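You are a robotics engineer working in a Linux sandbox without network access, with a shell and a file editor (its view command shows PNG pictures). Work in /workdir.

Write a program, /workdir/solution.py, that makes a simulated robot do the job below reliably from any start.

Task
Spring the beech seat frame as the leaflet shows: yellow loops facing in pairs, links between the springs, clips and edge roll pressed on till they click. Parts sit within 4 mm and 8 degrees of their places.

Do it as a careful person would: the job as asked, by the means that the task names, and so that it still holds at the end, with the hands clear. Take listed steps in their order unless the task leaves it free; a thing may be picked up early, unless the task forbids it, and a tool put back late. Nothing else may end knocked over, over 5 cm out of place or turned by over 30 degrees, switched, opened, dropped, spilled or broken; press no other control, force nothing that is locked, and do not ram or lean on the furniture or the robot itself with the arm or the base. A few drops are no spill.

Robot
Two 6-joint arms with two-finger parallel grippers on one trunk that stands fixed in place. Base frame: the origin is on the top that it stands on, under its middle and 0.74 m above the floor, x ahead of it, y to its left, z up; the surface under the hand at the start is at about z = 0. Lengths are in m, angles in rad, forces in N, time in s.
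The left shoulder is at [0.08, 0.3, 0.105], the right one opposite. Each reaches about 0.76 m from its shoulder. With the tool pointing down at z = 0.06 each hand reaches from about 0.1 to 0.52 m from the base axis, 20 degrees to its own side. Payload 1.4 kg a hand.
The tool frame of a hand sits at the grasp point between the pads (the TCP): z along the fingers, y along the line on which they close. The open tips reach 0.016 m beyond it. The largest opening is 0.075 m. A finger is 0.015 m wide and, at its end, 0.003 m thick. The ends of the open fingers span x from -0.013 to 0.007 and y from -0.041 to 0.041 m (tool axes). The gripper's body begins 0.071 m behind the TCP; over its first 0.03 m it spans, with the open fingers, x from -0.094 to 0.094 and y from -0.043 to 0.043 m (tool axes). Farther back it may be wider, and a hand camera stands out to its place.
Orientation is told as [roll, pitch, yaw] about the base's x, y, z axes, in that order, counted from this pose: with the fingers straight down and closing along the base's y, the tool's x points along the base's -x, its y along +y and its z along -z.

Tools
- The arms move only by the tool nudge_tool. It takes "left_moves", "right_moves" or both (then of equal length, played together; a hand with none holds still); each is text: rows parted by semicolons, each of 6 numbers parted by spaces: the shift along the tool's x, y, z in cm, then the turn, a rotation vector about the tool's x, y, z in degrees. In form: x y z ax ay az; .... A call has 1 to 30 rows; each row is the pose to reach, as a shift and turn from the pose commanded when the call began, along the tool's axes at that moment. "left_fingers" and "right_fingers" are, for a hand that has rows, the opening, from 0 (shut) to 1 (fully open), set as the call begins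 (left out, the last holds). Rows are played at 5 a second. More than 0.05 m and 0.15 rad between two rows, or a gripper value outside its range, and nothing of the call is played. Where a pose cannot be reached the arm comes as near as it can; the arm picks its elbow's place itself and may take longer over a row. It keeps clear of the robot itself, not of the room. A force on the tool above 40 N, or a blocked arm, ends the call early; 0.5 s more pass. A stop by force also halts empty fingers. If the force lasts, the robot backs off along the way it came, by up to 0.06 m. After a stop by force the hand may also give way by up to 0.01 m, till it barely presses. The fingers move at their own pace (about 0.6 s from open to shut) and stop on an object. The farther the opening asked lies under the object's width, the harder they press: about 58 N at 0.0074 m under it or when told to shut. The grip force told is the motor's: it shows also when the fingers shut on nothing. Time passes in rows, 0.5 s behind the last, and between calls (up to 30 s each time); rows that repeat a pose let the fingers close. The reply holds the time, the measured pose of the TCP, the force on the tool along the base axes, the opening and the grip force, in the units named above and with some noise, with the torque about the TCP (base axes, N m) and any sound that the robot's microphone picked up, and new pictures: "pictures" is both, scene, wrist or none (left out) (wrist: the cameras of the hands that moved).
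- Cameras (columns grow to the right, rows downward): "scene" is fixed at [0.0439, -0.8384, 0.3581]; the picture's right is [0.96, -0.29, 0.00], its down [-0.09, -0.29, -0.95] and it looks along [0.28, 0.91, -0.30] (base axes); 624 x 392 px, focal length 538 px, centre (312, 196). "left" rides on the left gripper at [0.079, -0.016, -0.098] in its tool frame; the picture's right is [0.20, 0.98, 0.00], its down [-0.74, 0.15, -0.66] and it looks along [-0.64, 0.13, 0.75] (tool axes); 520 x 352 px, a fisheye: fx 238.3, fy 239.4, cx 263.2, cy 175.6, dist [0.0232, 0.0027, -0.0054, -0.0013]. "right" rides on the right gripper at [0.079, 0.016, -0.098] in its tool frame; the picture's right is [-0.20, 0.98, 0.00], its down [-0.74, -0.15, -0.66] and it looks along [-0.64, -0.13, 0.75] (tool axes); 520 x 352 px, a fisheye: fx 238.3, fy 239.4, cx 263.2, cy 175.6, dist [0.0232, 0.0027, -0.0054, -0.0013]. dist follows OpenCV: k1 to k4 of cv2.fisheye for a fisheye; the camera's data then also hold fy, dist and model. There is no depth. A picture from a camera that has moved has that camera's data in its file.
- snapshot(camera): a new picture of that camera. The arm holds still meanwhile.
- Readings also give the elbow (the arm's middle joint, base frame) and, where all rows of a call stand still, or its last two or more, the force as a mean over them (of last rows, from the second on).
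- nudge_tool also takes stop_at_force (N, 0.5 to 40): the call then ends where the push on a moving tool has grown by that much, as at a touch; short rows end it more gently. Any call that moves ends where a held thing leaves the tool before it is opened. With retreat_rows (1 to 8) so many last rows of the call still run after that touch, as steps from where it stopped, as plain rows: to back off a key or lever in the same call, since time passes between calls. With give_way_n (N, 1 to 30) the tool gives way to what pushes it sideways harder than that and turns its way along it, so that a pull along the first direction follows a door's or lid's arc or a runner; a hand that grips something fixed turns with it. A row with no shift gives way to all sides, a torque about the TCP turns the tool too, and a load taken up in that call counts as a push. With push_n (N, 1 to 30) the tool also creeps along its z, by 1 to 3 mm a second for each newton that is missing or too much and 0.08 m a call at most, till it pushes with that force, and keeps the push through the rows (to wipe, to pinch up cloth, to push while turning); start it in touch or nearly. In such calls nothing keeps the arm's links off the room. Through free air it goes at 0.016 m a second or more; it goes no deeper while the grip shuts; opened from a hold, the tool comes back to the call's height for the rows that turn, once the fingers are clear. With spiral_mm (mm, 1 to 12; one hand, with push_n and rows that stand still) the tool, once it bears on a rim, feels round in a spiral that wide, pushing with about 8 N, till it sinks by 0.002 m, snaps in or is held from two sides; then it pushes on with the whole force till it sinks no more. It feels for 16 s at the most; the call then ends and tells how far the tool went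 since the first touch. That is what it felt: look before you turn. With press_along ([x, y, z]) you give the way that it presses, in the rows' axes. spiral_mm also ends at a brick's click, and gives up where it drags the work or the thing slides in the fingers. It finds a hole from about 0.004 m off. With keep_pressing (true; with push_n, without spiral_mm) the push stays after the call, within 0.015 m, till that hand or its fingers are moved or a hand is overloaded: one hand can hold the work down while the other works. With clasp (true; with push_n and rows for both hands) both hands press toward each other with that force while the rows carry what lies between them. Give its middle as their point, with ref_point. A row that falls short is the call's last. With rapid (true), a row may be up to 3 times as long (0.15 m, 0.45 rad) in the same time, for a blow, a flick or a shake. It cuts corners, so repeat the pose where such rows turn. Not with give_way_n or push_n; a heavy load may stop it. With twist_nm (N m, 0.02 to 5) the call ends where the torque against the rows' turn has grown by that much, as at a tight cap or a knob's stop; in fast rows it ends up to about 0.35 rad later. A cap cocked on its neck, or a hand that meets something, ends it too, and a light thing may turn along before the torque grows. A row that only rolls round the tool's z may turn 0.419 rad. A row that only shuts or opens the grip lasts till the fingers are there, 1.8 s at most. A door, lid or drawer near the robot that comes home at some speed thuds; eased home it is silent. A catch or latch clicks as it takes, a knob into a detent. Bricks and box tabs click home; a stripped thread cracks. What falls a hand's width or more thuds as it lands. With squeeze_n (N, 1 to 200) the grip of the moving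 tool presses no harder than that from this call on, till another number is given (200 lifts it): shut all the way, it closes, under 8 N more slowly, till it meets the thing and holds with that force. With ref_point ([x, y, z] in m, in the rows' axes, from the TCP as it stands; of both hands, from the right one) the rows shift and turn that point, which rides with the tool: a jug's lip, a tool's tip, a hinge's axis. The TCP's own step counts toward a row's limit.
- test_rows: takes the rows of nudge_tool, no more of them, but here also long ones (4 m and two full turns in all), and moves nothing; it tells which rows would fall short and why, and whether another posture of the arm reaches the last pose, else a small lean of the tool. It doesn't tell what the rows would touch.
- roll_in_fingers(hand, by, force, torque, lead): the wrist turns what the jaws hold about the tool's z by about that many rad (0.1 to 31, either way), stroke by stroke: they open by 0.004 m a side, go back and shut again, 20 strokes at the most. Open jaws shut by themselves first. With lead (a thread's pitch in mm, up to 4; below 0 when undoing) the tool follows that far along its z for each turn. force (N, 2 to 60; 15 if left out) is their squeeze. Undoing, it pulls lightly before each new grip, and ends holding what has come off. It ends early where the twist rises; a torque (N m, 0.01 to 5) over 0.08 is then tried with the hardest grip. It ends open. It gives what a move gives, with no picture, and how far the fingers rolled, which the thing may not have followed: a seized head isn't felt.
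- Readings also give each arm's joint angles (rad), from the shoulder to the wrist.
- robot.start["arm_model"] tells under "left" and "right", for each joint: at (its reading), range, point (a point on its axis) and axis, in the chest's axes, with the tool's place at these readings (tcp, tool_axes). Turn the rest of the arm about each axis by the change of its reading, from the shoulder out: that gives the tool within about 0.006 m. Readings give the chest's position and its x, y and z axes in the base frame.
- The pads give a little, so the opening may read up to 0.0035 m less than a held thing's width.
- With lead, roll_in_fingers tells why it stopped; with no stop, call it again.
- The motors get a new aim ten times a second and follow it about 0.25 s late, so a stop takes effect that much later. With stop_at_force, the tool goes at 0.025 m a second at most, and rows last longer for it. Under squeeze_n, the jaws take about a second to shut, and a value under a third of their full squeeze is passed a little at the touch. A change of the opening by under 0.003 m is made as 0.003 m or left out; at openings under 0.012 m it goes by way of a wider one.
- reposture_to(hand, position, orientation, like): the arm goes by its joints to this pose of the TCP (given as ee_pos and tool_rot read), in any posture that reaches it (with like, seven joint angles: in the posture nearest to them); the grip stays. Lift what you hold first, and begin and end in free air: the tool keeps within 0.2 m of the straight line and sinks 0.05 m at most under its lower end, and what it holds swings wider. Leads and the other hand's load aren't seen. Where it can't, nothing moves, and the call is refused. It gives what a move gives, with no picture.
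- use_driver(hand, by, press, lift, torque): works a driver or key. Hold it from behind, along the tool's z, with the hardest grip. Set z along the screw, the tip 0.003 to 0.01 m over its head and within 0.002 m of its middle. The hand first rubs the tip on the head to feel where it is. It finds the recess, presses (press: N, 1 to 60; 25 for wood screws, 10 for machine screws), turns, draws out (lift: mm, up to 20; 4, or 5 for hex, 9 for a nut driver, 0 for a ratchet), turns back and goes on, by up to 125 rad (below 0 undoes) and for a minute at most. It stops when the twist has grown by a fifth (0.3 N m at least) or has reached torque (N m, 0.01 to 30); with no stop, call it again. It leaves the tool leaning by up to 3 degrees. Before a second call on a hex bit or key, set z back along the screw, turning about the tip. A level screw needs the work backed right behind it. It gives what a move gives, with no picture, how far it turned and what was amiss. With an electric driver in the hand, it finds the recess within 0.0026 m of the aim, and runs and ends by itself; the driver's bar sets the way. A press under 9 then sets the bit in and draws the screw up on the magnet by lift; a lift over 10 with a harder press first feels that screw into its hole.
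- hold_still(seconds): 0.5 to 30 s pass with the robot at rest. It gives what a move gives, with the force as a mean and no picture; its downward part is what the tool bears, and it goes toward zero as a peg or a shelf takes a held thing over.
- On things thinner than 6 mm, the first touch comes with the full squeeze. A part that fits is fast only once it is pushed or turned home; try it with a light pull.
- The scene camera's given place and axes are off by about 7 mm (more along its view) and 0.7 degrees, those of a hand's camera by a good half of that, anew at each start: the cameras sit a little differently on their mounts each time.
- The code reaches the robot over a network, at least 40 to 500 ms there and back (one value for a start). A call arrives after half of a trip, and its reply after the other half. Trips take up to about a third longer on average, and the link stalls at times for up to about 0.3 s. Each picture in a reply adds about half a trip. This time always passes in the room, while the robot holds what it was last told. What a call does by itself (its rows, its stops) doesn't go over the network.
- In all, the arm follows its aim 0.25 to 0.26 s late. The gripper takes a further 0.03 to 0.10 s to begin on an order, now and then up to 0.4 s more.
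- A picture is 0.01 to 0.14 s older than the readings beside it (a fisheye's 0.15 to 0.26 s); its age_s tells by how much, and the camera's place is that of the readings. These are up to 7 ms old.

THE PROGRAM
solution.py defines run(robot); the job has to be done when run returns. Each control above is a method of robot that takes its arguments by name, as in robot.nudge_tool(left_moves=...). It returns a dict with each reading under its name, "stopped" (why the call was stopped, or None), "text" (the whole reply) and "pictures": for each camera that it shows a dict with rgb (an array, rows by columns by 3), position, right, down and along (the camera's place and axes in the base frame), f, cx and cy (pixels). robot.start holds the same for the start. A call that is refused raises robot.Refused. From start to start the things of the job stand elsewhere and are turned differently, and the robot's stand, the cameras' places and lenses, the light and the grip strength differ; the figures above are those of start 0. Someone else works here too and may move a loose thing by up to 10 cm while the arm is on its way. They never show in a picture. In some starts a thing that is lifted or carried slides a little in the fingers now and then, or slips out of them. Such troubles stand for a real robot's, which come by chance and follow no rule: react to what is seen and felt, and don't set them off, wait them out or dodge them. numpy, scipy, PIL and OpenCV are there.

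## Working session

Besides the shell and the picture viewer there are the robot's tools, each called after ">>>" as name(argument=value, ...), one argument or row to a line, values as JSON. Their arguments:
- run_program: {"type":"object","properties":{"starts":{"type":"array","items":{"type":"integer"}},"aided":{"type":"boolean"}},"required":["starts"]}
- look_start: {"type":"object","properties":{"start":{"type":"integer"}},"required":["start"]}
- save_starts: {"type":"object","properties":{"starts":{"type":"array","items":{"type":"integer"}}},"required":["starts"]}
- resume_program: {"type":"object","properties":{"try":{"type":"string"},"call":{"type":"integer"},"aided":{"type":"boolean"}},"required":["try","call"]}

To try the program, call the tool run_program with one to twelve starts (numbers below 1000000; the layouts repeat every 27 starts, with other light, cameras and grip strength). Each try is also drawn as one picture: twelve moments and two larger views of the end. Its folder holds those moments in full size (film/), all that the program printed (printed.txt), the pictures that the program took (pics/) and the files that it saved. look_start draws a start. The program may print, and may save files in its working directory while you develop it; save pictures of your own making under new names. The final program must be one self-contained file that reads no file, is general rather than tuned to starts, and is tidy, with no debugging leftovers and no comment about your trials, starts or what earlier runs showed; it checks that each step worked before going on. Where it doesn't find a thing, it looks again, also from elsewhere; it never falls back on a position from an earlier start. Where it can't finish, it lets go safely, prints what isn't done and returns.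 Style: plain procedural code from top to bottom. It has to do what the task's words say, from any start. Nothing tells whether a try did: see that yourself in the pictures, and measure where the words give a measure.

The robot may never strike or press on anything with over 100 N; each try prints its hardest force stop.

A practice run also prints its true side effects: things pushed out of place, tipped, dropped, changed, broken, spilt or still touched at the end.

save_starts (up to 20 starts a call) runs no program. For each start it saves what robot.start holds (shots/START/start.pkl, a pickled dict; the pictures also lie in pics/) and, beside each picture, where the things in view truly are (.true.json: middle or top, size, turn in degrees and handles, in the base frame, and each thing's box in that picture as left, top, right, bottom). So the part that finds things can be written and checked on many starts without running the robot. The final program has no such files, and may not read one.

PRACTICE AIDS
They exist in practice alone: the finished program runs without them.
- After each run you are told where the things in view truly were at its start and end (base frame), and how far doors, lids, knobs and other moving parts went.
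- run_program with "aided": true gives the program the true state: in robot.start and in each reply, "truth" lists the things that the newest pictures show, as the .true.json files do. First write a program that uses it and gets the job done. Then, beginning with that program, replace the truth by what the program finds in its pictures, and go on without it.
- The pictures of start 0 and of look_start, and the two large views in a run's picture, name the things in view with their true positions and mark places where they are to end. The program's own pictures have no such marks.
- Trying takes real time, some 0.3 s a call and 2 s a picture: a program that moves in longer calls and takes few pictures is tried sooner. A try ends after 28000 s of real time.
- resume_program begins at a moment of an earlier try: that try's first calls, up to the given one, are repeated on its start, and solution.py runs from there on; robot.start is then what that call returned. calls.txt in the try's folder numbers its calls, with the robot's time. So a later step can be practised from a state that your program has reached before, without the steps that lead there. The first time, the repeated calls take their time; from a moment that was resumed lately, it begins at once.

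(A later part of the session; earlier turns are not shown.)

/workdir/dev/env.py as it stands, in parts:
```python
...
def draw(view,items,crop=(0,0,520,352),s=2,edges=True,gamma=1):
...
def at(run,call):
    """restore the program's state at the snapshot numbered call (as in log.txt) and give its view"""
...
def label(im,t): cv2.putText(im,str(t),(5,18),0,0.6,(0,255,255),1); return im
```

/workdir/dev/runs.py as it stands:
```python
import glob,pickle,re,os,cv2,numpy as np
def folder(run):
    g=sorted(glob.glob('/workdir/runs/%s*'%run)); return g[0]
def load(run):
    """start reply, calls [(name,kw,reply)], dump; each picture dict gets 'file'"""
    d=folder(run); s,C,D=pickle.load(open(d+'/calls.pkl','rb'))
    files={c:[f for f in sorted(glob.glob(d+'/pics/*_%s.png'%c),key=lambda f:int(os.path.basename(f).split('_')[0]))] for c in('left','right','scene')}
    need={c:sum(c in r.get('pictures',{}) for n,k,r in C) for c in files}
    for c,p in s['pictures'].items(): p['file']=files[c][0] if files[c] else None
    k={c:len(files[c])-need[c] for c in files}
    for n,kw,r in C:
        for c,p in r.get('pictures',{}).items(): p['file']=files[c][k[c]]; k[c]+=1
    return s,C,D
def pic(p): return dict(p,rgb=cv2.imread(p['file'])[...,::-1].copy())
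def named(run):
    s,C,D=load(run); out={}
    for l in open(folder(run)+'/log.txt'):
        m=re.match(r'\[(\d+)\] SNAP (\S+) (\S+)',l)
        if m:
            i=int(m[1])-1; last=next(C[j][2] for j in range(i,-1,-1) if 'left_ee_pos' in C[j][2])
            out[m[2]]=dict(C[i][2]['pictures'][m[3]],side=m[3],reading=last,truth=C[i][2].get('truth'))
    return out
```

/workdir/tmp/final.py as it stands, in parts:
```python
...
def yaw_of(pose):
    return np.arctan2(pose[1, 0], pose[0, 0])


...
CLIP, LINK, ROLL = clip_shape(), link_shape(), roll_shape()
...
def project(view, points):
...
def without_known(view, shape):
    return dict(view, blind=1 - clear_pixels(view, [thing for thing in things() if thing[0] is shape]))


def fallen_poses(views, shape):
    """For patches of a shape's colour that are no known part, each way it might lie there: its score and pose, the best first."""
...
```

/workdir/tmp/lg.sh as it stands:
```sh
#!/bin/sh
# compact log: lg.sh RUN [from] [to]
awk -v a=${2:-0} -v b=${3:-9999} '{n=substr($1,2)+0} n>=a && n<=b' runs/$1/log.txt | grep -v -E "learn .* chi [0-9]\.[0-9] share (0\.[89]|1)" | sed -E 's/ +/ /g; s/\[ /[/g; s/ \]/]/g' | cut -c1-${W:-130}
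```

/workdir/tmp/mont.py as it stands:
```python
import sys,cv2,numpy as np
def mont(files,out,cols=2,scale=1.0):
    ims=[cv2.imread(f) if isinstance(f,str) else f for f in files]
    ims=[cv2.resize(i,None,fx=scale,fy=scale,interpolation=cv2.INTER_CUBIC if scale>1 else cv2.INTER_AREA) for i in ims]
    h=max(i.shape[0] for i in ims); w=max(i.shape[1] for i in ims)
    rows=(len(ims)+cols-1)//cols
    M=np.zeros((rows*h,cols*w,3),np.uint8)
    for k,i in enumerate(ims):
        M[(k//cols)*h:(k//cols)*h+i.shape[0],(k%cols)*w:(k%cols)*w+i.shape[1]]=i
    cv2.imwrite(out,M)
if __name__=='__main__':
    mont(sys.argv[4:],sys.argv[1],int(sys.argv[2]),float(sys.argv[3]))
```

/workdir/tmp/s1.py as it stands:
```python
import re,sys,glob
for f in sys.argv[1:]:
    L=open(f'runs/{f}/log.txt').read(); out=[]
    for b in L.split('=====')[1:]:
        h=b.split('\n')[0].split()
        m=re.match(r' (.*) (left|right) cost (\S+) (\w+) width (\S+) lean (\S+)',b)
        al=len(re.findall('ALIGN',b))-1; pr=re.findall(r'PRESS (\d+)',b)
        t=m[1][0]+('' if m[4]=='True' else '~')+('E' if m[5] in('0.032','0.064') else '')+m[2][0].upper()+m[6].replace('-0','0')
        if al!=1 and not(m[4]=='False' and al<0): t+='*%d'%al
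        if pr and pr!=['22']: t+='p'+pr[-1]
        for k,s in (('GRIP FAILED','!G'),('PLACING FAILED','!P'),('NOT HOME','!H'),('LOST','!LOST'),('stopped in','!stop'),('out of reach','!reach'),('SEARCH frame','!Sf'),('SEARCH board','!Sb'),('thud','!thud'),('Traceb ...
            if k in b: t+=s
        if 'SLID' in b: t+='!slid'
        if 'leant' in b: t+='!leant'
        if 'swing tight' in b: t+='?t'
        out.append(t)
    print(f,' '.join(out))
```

```bash
cd /workdir; python3 tmp/s1.py $(ls runs | grep ^055) | cut -c1-420; W=150 sh tmp/lg.sh 055_start215 100 300 | grep -v -E "stops so far|RSS|swing" | head -150
```

```text
055_start214 sL10 sL5 s~L20 sL15 sL-10*2 c~R10 cL35 c~R10 cL15 c~R10 cL25 cEL35 cER35 cR25*2 cR15 cR10 l~R-10 lL10 lR30 lER40 lR35 eR15
055_start215 sL10 sL5 s~L0 sL5 s~L10 sL15*3 cL0p35!H!stop cL20p35!H!stop c~R-30*20!P!slid cR25*3 cR-35 cEL35?t cR-15*8!P cER15*9!P cL5*8!P cEL5*8!P cL0*8!P cEL5*8!P cL20*8!P cEL25*8!P cL20*8!P cEL-15*8!P cEL5*8!P cER15*8!P cL-15*8!P cR20*8!P cL0*8!P cR-15*8!P cR-20*8!P
055_start216 s~L0 sL0 sL5 sL10 sL0 cEL35 cEL30 cEL25 cER25 cR30 cR20 cR10 cR5 lR35 lR20 lR25 lR30 e~R15 eL10
055_start217 sL0 sL0 s~L35 sL0 s~L15 sL5?t cL-10?t cR20?t cR15*2 cR10 cL-5?t cL-5 cL5 cL0?t l~R0 lL10?t lL20 l~R25?t lL25?t lR-30?t eL0 lL0
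055_start218 sL10 sL0 s~L5 sL15*2 sL-25 c~R-25 cL15 c~R0 cL10 cER-20 cR30*2 cR-10*2 cER10 cR5*2 cR0 lR30 lR15*-1!G lR15*2 lR25 lR20!H lL5 eR10p29
055_start219 sL10 sL0 sL-40*6!P sL5 s~L10 sL15 cEL40*2 cR-35 cR-35 cER30*2 cER20 cER15 cR-30*2 cR0 lR20 lR5 lER20 lR20 eR0p35!H!stop eL0p29
055_start220 sL5 sL0 s~L0 sL0 s~L30 sL10 c~ER-10 cL0 c~ER-25 cL0 c~R5*2 cL0*2 cEL30 cER25!reach cR15*2 cR10 cR5 l~R30!G l~R35 lL10 lR-15*2 lR-30*2 lR35 eR10p29
055_start221 sL5 sL0 sL15 sL10*2 cL35 cL35!reach cR30 cL30*2 cR-20*2 cL25*2 cR-10 cR5 l~R0 lL10 lR20 lR35 lR25 eR15p29
055_start222 sL0 sL0 sL0 sL10?t c~L25!G?t c~R20*2?t cL-30*2?t cEL20!reach cEL0 cL15 cL10?t cL10 cL5 cL5?t lR35 lL10?t l~R25?t lL10?t l~R5?t lL10?t e~L5 eL-15p29
055_start223 sL0*2 sL0 s~L45 sL0 sL15?t cEL25?t cER20?t cEL15?t cEL15 cL10 cL0 cL10 cL10?t lR40!H lL0?t lL15 l~R0?t lL15?t l~ER30?t lL-10?t eL5
055_start224 sL10 sL0 s~L0 sL5 s~L10 sL15 c~R0 cL5 cER30*2 cR-30*2 cER-15*3 cER25*2 cER-10 cR5 cR0 lR20 lR10 lR15 lR10 eR0p29
055_start225 sR-15*2?t sR-15 sR25 sL20 cR20 cR15 cR15 cR15*2 cR0 cR0 cR0 cR0 lR15 lR0 lR30 lR20 eR35p29
[101] relocate 0.96 183 [1.4 0.4 0.2 -0. 1.4 -0.6]
[101] ===== spring left cost 3.1 False width 0.0285 lean 10 at [-0. 0.] [0.457 0.401 0.093] [0.093 0.] 
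[105] track spring 0.98 196 3
[107] GRIP spring left off [-0. -0.2 0.7 2.6 1.9 0.5] width 0.0277
[110] held (0.96, 175, [-0.1, -0.1, -0.2, 2.1, -6.7, 2.5])
[113] ===== spring left cost 0.4 True width 0.0285 lean 15 at [0. -0.] [0.404 0.304 -1.669] [0.093 0.] 
[118] track spring 0.95 188 2
[120] GRIP spring left off [-0.3 0.1 0.3 -3. -3. -2.6] width 0.0277
[124] held (0.91, 151, [1.1, 0.0, -0.7, 0.3, -7.4, -2.9])
[124] ALIGN depth -26.1 [3.5 0.9 30.7 2.2 0.6 3.1] [0. 0.]
[126] held (0.83, 138, [0.9, -0.0, -0.5, 3.9, -3.3, -0.7])
[126] ALIGN depth 4.6 [0.9 -0.2 -0.1 0.9 -2. -3.1] [0. 0.]
[126] CENTRE [-0.1 -0.9 0.1]
[129] relocate 0.95 190 [0.9 -0.4 -0.5 0.5 -4.9 -2.4]
[129] FIND frame
[133] relocate 0.86 96 [-0.3 0. -0.2 1.3 2.8 0.7]
[133] relocate 0.88 177 [0.1 -0.1 -0. 1.4 -0.3 -1.8]
[133] relocate 0.87 174 [0. 0.2 -0.4 -7. 1.5 -5.3]
[133] relocate 0.95 87 [-0.5 0.5 -0.9 7.1 -11.2 6.4]
[133] FIND board
[136] track board 0.73 327 4
[136] relocate 0.83 15 [-0. -0. 0. 0.2 -0.1 0.1]
[136] relocate 0.77 10 [0. -0. 0. 0.1 -0.1 0.1]
[136] relocate 0.88 7 [0.1 -0. -0. 0.1 0.2 0.3]
[136] relocate 0.95 35 [0.1 -0.1 -0. 0.4 0.1 0.4]
[136] relocate 0.9 26 [0.2 -0. -0. -0.1 0.1 -0.5]
[136] relocate 0.85 28 [0.1 -0.1 0.1 0.5 0.4 0.2]
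[136] NOT THERE clip 0.16 37
[136] relocate 0.9 38 [0.1 0.1 -0.1 -0. 0.6 1.]
[136] SEARCH clip [0.2346 -0.3007] True
[142] FALLEN clip 0.86 0.73 [0.2538 -0.2917 0.032] [0. 0. -1.] 0.68 0.67 [0.2517 -0.2866 0.0348] [0.04 -0.35 -0.94]
[142] UPRIGHT clip right cost 0.2 [0. 0.] 175 1 [0. 0. -1.]
[144] track clip 0.92 57 3
[146] GRIP clip right off [-0.6 1. -0.6 -1.6 -2.6 -4.3] width 0.0308
[147] MEETING 6 1.0 [0.28 0.02 0.28 -0.71 -1.61 -1.99]
[152] SEEN 0.9 [5. -1.7 -1.6 4. 5.8 10.3]
[154] SEEN 0.9 [0.2 -0.1 -0. -4.8 -13.1 12.6]
[156] GRIP clip left off [-0.1 0.1 0.6 -4.2 1.7 -5.6] width 0.0148
[167] held (0.32, 10, [-1.1, 0.1, -0.3, -0.6, -4.7, 0.2]) (0.59, 17, [2.3, 0.3, -1.8, -1.5, -136.0, 1.7])
[167] ALIGN depth -33.3 [0.1 -0.3 47.3 6.6 5.9 -1.] [0. 0.]
[169] held (0.73, 19, [-1.2, -0.2, 0.1, 0.3, 5.8, -0.1])
[169] ALIGN depth 7.3 [-1.2 -0.4 6.7 -3.3 -6.4 1.3] [0. 0.]
[172] ===== clip left cost 0.0 True width 0.016 lean -0 at [0. -0.] [0.214 0.155 -3.066] [-0.093 -0.1103] 
[176] relocate 0.65 35 [-1. -0.6 -0.4 -4.6 -3.3 -11.7]
[178] GRIP clip left off [0.4 0.2 0.1 -2.5 4.8 -1.5] width 0.0148
[181] held (0.16, 5, [0.7, -0.1, 0.2, -0.2, 1.0, -0.2]) (0.43, 13, [-4.1, 0.1, 2.3, 1.5, 171.8, -0.3])
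[181] ALIGN depth -32.2 [-0.1 -0.6 46.2 1.3 1.6 4.1] [0. 0.]
[183] held (0.68, 17, [-2.7, -0.2, -0.3, 0.0, -0.7, -0.1]) (0.84, 21, [-4.0, -0.1, 2.6, -0.5, 166.9, 2.0])
[183] ALIGN depth 7.2 [-2.4 -0. 6.8 0.6 1.4 -2.8] [0. 0.]
[185] PRESS 22 [-1.07, 0.46, 21.81] z 51.9
[186] PRESS 29 [0.85, -0.34, 27.86] z 50.3
[187] PRESS 35 [-0.46, -0.1, 31.96] z 48.6
[192] relocate 0.74 40 [-2.8 -0.4 -0.7 -17. -1.4 7.1]
[192] NOT HOME
[192] ===== clip left cost 0.7 True width 0.016 lean 20 at [0. -0.] [0.202 0.161 -3.059] [-0.093 -0.1103] 
[196] relocate 0.77 40 [-1.5 -0.1 -0.4 -8.6 0.2 8.3]
[198] GRIP clip left off [0.7 0.3 1. -1.5 1.3 2.2] width 0.0146
[201] held (0.36, 14, [1.8, -0.5, 0.2, 1.2, 0.9, -1.6]) (0.5, 22, [5.2, -0.4, 0.8, 3.8, 7.8, -1.7])
[201] ALIGN depth -32.0 [0.1 -1.4 46. -1.6 -1.5 7.3] [0. 0.]
[203] held (0.57, 16, [-1.6, -0.0, -0.2, 0.3, 1.0, -0.7])
[203] ALIGN depth 6.6 [-1.5 0.7 7.4 4.4 3.2 -0.9] [0. 0.]
[205] PRESS 22 [1.54, -0.84, 21.5] z 54.4
[206] PRESS 29 [2.9, -0.86, 27.86] z 53.0
[207] PRESS 35 [1.67, 1.07, 33.31] z 53.1
[212] NOT THERE clip 0.28 54
[212] NOT HOME
[212] SEARCH clip [0.2197 0.1557] True
[220] FALLEN clip 0.52 0.46 [0.2136 0.1563 0.046] [0. 0. 1.] 0.44 0.52 [0.2179 0.1589 0.0365] [0.19 -0.09 0.98]
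[226] FALLEN clip 0.52 0.37 [0.2471 0.1699 0.014] [0. 0. 1.] 0.82 0.44 [0.2333 0.1619 0.0321] [-0.68 0.53 -0.51]
[258] ===== clip right cost 7.6 False width 0.016 lean -30 at [-0. 0.] [0.167 -0.276 0.334] [-0.031 0.1103] 
[260] track board 0.89 450 5
[260] relocate 1.0 38 [0.1 0. -0.1 -0.6 -0.6 -0.3]
[262] GRIP clip right off [2. 3. -0. -9.7 4.5 -4.] width 0.0151
[266] held (0.63, 17, [-1.8, 0.0, -0.2, 0.0, -3.1, 0.1])
[266] ALIGN depth -20.0 [0.9 7.9 34. 28.7 6.5 2.2] [0. 0.]
[268] held (0.34, 10, [0.5, 0.0, -0.0, -0.1, -0.7, -0.0]) (0.85, 28, [6.4, 0.3, -8.5, -2.7, 8.4, -0.3])
[268] SLID
[268] ALIGN depth -19.8 [-6.5 4.9 33.8 -4.3 64.2 1.7] [0. 0.]
[270] learn right chi 17.4 share 0.94 356
[270] held (0.77, 24, [-1.0, -0.1, 0.3, -0.1, 3.8, -0.7])
[270] ALIGN depth -18.9 [-6.4 3.6 32.9 -10.2 94.1 -8.4] [-4. 2.6]
[272] held (0.81, 25, [-1.0, -0.1, 0.4, 0.0, 3.1, -0.2])
[272] ALIGN depth -18.8 [-7.6 2.4 32.8 -12. 85.2 -8.6] [-4. 4.]
[274] learn right chi 10.1 share 0.94 355
[274] held (0.58, 18, [-1.3, -0.0, 0.4, 0.0, 2.4, -0.0]) (0.81, 25, [-2.4, -0.1, 1.9, -1.1, -34.9, -1.5])
[274] ALIGN depth -18.6 [-7.3 2.2 32.6 -11.8 92.7 -9.2] [-4. 4.]
[276] held (0.47, 14, [-1.6, -0.0, -0.2, 0.2, 1.5, -0.3]) (0.7, 21, [-3.6, -0.0, 3.3, 1.2, -16.2, -1.4])
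[276] ALIGN depth -17.9 [-8. 2.7 31.9 -8.4 86.4 -9.6] [-4. 4.]
[278] learn right chi 17.3 share 0.94 367
[278] held (0.5, 15, [-1.4, 0.2, 0.4, 0.1, -6.2, 0.6]) (0.7, 21, [-2.6, -0.0, 2.1, 0.0, -31.8, 0.3])
[278] ALIGN depth -9.9 [-8.6 5.3 23.9 6.9 68.7 -11.3] [-4. 4.]
[279] PLACING FAILED
[281] learn right chi 13.4 share 0.98 443
[281] held (0.34, 11, [-0.0, 0.0, -0.0, -0.0, 0.0, 0.1]) (0.92, 24, [-8.3, -0.1, 7.6, 1.5, -41.4, 0.2])
[281] ALIGN depth -27.4 [-0.7 5.3 41.4 18.6 4. 6.2] [0. 0.]
[283] held (0.67, 22, [0.6, -0.2, 0.2, 0.3, 0.5, -0.8])
[283] ALIGN depth -11.9 [-6.5 2.4 25.9 -7.8 66.3 6.3] [0. 0.]
[285] held (0.67, 22, [0.6, -0.0, -0.1, 0.3, -0.8, -0.5]) (0.85, 22, [-7.2, 0.1, 6.5, 1.3, -33.1, 0.8])
[285] ALIGN depth -12.4 [-6. 2.4 26.4 -8.6 75.5 -2.8] [-4. 1.1]
[287] held (0.61, 20, [0.8, -0.1, 0.2, 0.4, -0.5, -1.0]) (0.78, 21, [-7.0, 0.1, 6.3, 1.6, -31.0, 0.6])
[287] ALIGN depth -12.1 [-6. 2.6 26.1 -7.7 74.8 -3.8] [-4. 2.3]
[289] held (0.64, 21, [0.7, -0.2, 0.2, 0.5, -0.2, -1.1]) (0.78, 21, [-6.9, 0.2, 6.2, 2.2, -24.4, 0.1])
[289] ALIGN depth -12.0 [-6.1 2.1 26. -1.4 73.6 -4.9] [-4. 3.5]
[291] held (0.72, 23, [0.2, -0.1, 0.3, 0.3, 1.2, -0.7])
[291] ALIGN depth -11.7 [-6.4 2.3 25.7 -1.2 72.4 -4.4] [-4. 4.]
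[293] held (0.71, 25, [1.6, -0.1, -0.3, 0.4, -4.0, -0.8])
[293] ALIGN depth -12.9 [-5.5 1.9 26.9 -1.8 72. -8.9] [-4. 4.]
[296] held (0.27, 9, [0.7, -0.1, 0.1, 0.1, -1.1, -0.4]) (0.81, 21, [-8.2, -0.0, 7.2, 2.2, -42.1, -0.7])
[296] ALIGN depth -28.4 [-0.8 5.2 42.4 13.8 3. 4.8] [0. 0.]
[298] held (0.73, 24, [0.7, -0.2, 0.1, 0.1, 0.6, -0.5])
[298] ALIGN depth -12.2 [-5.7 2.9 26.2 -8.8 78.7 3.4] [0. 0.]
[300] held (0.67, 22, [0.3, -0.1, 0.4, -0.0, 0.3, -0.1])
[300] ALIGN depth -11.7 [-5.9 3.1 25.7 -2.8 81.7 -4.1] [-3.5 1.5]
```

```bash
cd /workdir && ls runs/055_start215/pics | head -40; cat > tmp/z7.py <<'EOF'
exec(open('/workdir/dev/env.py').read())
# z7.py run x y z from to : zoomed crops round a place in all pictures that show it
log=lambda *a:None
run=sys.argv[1]; x,y,z=map(float,sys.argv[2:5]); a,b=map(int,sys.argv[5:7]); R=int(sys.argv[7]) if len(sys.argv)>7 else 40
st,calls,dump=pickle.load(open(f'/workdir/runs/{run}/calls.pkl','rb'))
ims=[]
for c,_ in dump['views']:
    if a<=c<=b:
        v=at(run,c); u,w=project(v,np.array([x,y,z])).astype(int)
        if R<u<520-R and R<w<352-R and not v['blind'][w,u]:
            ims.append(label(draw(v,[],crop=(u-R,w-R,u+R,w+R),s=240//(2*R)),'%d%s'%(v['call'],v['side'][0])))
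mont(ims[:24],'tmp/m.png',6,1)
EOF
python3 tmp/z7.py 055_start215 0.24 -0.295 0.03 0 150
```

```text
000_left.json
000_left.png
000_right.json
000_right.png
000_scene.json
000_scene.png
005_left.json
005_left.png
008_right.json
008_right.png
010_left.json
010_left.png
013_right.json
013_right.png
015_left.json
015_left.png
018_right.json
018_right.png
020_left.json
020_left.png
023_right.json
023_right.png
026_left.json
026_left.png
028_right.json
028_right.png
033_left.json
033_left.png
035_left.json
035_left.png
038_left.json
038_left.png
043_right.json
043_right.png
045_right.json
045_right.png
048_right.json
048_right.png
054_left.json
054_left.png
```

View /workdir/tmp/m.png

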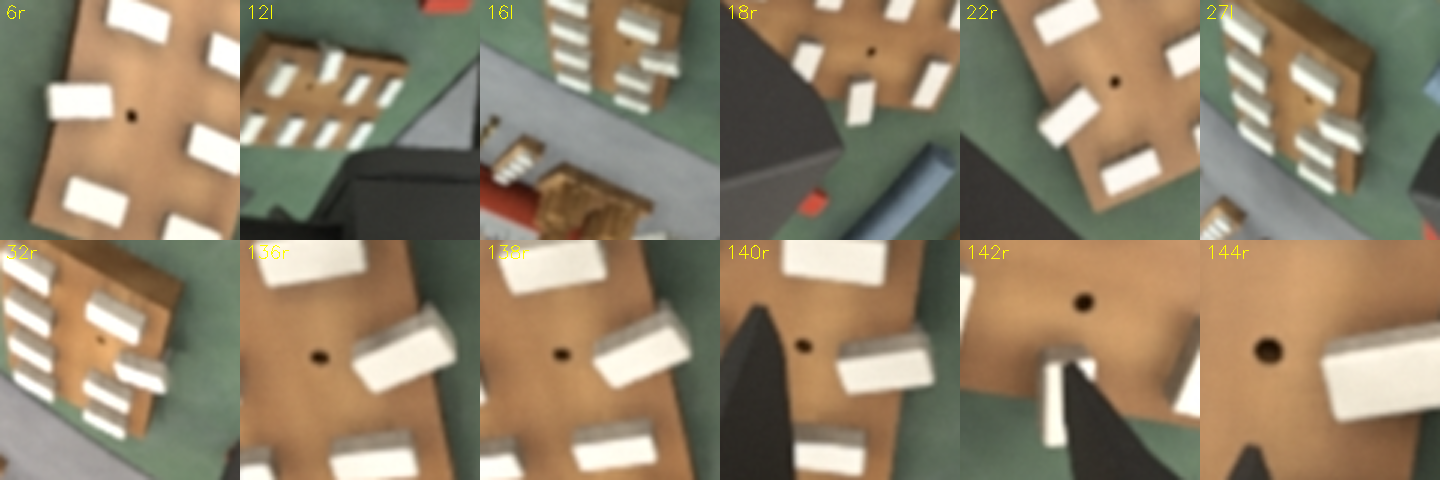

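```bash
cd /workdir && cat > tmp/an.py <<'EOF'
import json,glob,numpy as np,collections
n=0
for d in sorted(glob.glob('shots/*')):
    th={}
    for f in glob.glob(d+'/**/*.true.json',recursive=True):
        t=json.load(open(f)); t=t if isinstance(t,list) else t.get('things',t)
        for x in t: th[x['name'],tuple(x.get('middle') or x.get('top') or x.get('centre'))]=x
    cl=[x for (k,_),x in th.items() if k=='spring clip']
    if not n: print(cl[:1])
    n+=1
    key=[k for k in cl[0] if 'turn' in k][0] if cl else None
    a=[x[key] for x in cl]
    if a and np.ptp((np.array(a)-a[0]+90)%180)>2: print(d,a)
print(n)
EOF
python3 tmp/an.py; cat > tmp/h5.py <<'EOF'
exec(open('/workdir/dev/env.py').read())
log=lambda *a:None
def test(run,cs,shape):
    vs=[at(run,c) for c in cs]; vs=[without_known(v,shape) for v in vs]
    F=fallen_poses(vs,shape); seen=[]
    for s,X in F:
        k=(round(X[2,3],3),round(X[2,2]))
        if k not in seen: seen.append(k); print('  %.2f'%s,X[:3,3]*1e3,X[2,:3],round(yaw_of(X),2))
    return vs,F
if __name__=='__main__':
    run,cs=sys.argv[1].split(':'); vs,F=test(run,list(map(int,cs.split(','))),CLIP)
    ims=[]
    for v in vs:
        for s,X in F[:3]:
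            u,w=project(v,X[:3,3]).astype(int); u=int(np.clip(u,45,475)); w=int(np.clip(w,40,312))
            ims.append(label(draw(v,[(CLIP,X)],crop=(u-45,w-40,u+45,w+40),s=4),'%.2f z%.0f %.0f'%(s,X[2,3]*1e3,X[2,2])))
    mont(ims,'tmp/m.png',3,1)
EOF
python3 tmp/h5.py 055_start215:140,142
```

```text
[{'name': 'spring clip', 'centre': [0.242, -0.203, 0.019], 'size': [0.016, 0.032, 0.026], 'yaw': -91.0, 'tilt': 0, 'foot_top_z': [0.006, 0.032]}]
  0.73 [ 253.84 -291.68   32.  ] [ 0.  0. -1.] 0.68
  0.63 [ 253.88 -291.55   20.  ] [0. 0. 1.] 0.66
  0.55 [ 250.03 -285.78   27.91] [0. 1. 0.] 0.67
  0.36 [ 261.97 -290.66   14.  ] [0. 0. 1.] 0.77
  0.30 [ 269.01 -274.78   12.  ] [ 0.  0. -1.] 0.97
  0.30 [ 250.49 -278.74   34.  ] [0. 0. 1.] 0.68
  0.29 [ 263.59 -271.34    7.91] [0. 1. 0.] 0.79Traceback (most recent call last):
  File "/workdir/tmp/an.py", line 11, in <module>
    key=[k for k in cl[0] if 'turn' in k][0] if cl else None
        ~~~~~~~~~~~~~~~~~~~~~~~~~~~~~~~~~^^^
IndexError: list index out of range
```

View /workdir/tmp/m.png

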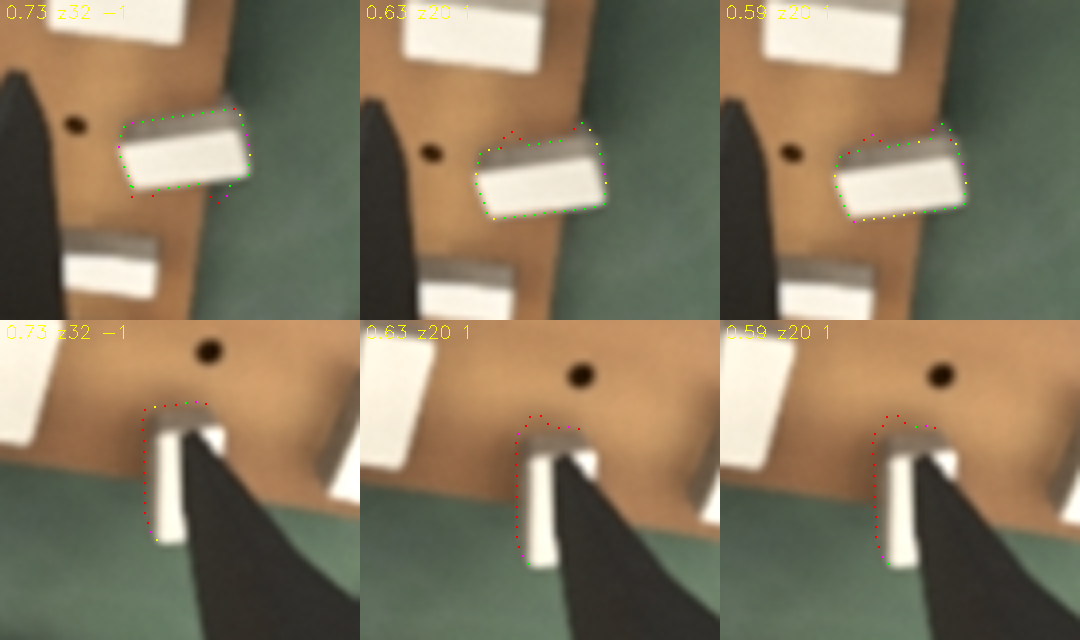

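```bash
cd /workdir; wc -l src/*.py; cat tmp/h5.py
```

```text
  134 src/a_geom.py
  157 src/b_shapes.py
  264 src/c_sight.py
   78 src/d_calib.py
  101 src/e_plan.py
  197 src/f_move.py
  401 src/g_world.py
  220 src/h_handle.py
  105 src/i_right.py
  194 src/z_main.py
 1851 total
exec(open('/workdir/dev/env.py').read())
log=lambda *a:None
def test(run,cs,shape):
    vs=[at(run,c) for c in cs]; vs=[without_known(v,shape) for v in vs]
    F=fallen_poses(vs,shape); seen=[]
    for s,X in F:
        k=(round(X[2,3],3),round(X[2,2]))
        if k not in seen: seen.append(k); print('  %.2f'%s,X[:3,3]*1e3,X[2,:3],round(yaw_of(X),2))
    return vs,F
if __name__=='__main__':
    run,cs=sys.argv[1].split(':'); vs,F=test(run,list(map(int,cs.split(','))),CLIP)
    ims=[]
    for v in vs:
        for s,X in F[:3]:
            u,w=project(v,X[:3,3]).astype(int); u=int(np.clip(u,45,475)); w=int(np.clip(w,40,312))
            ims.append(label(draw(v,[(CLIP,X)],crop=(u-45,w-40,u+45,w+40),s=4),'%.2f z%.0f %.0f'%(s,X[2,3]*1e3,X[2,2])))
    mont(ims,'tmp/m.png',3,1)
```

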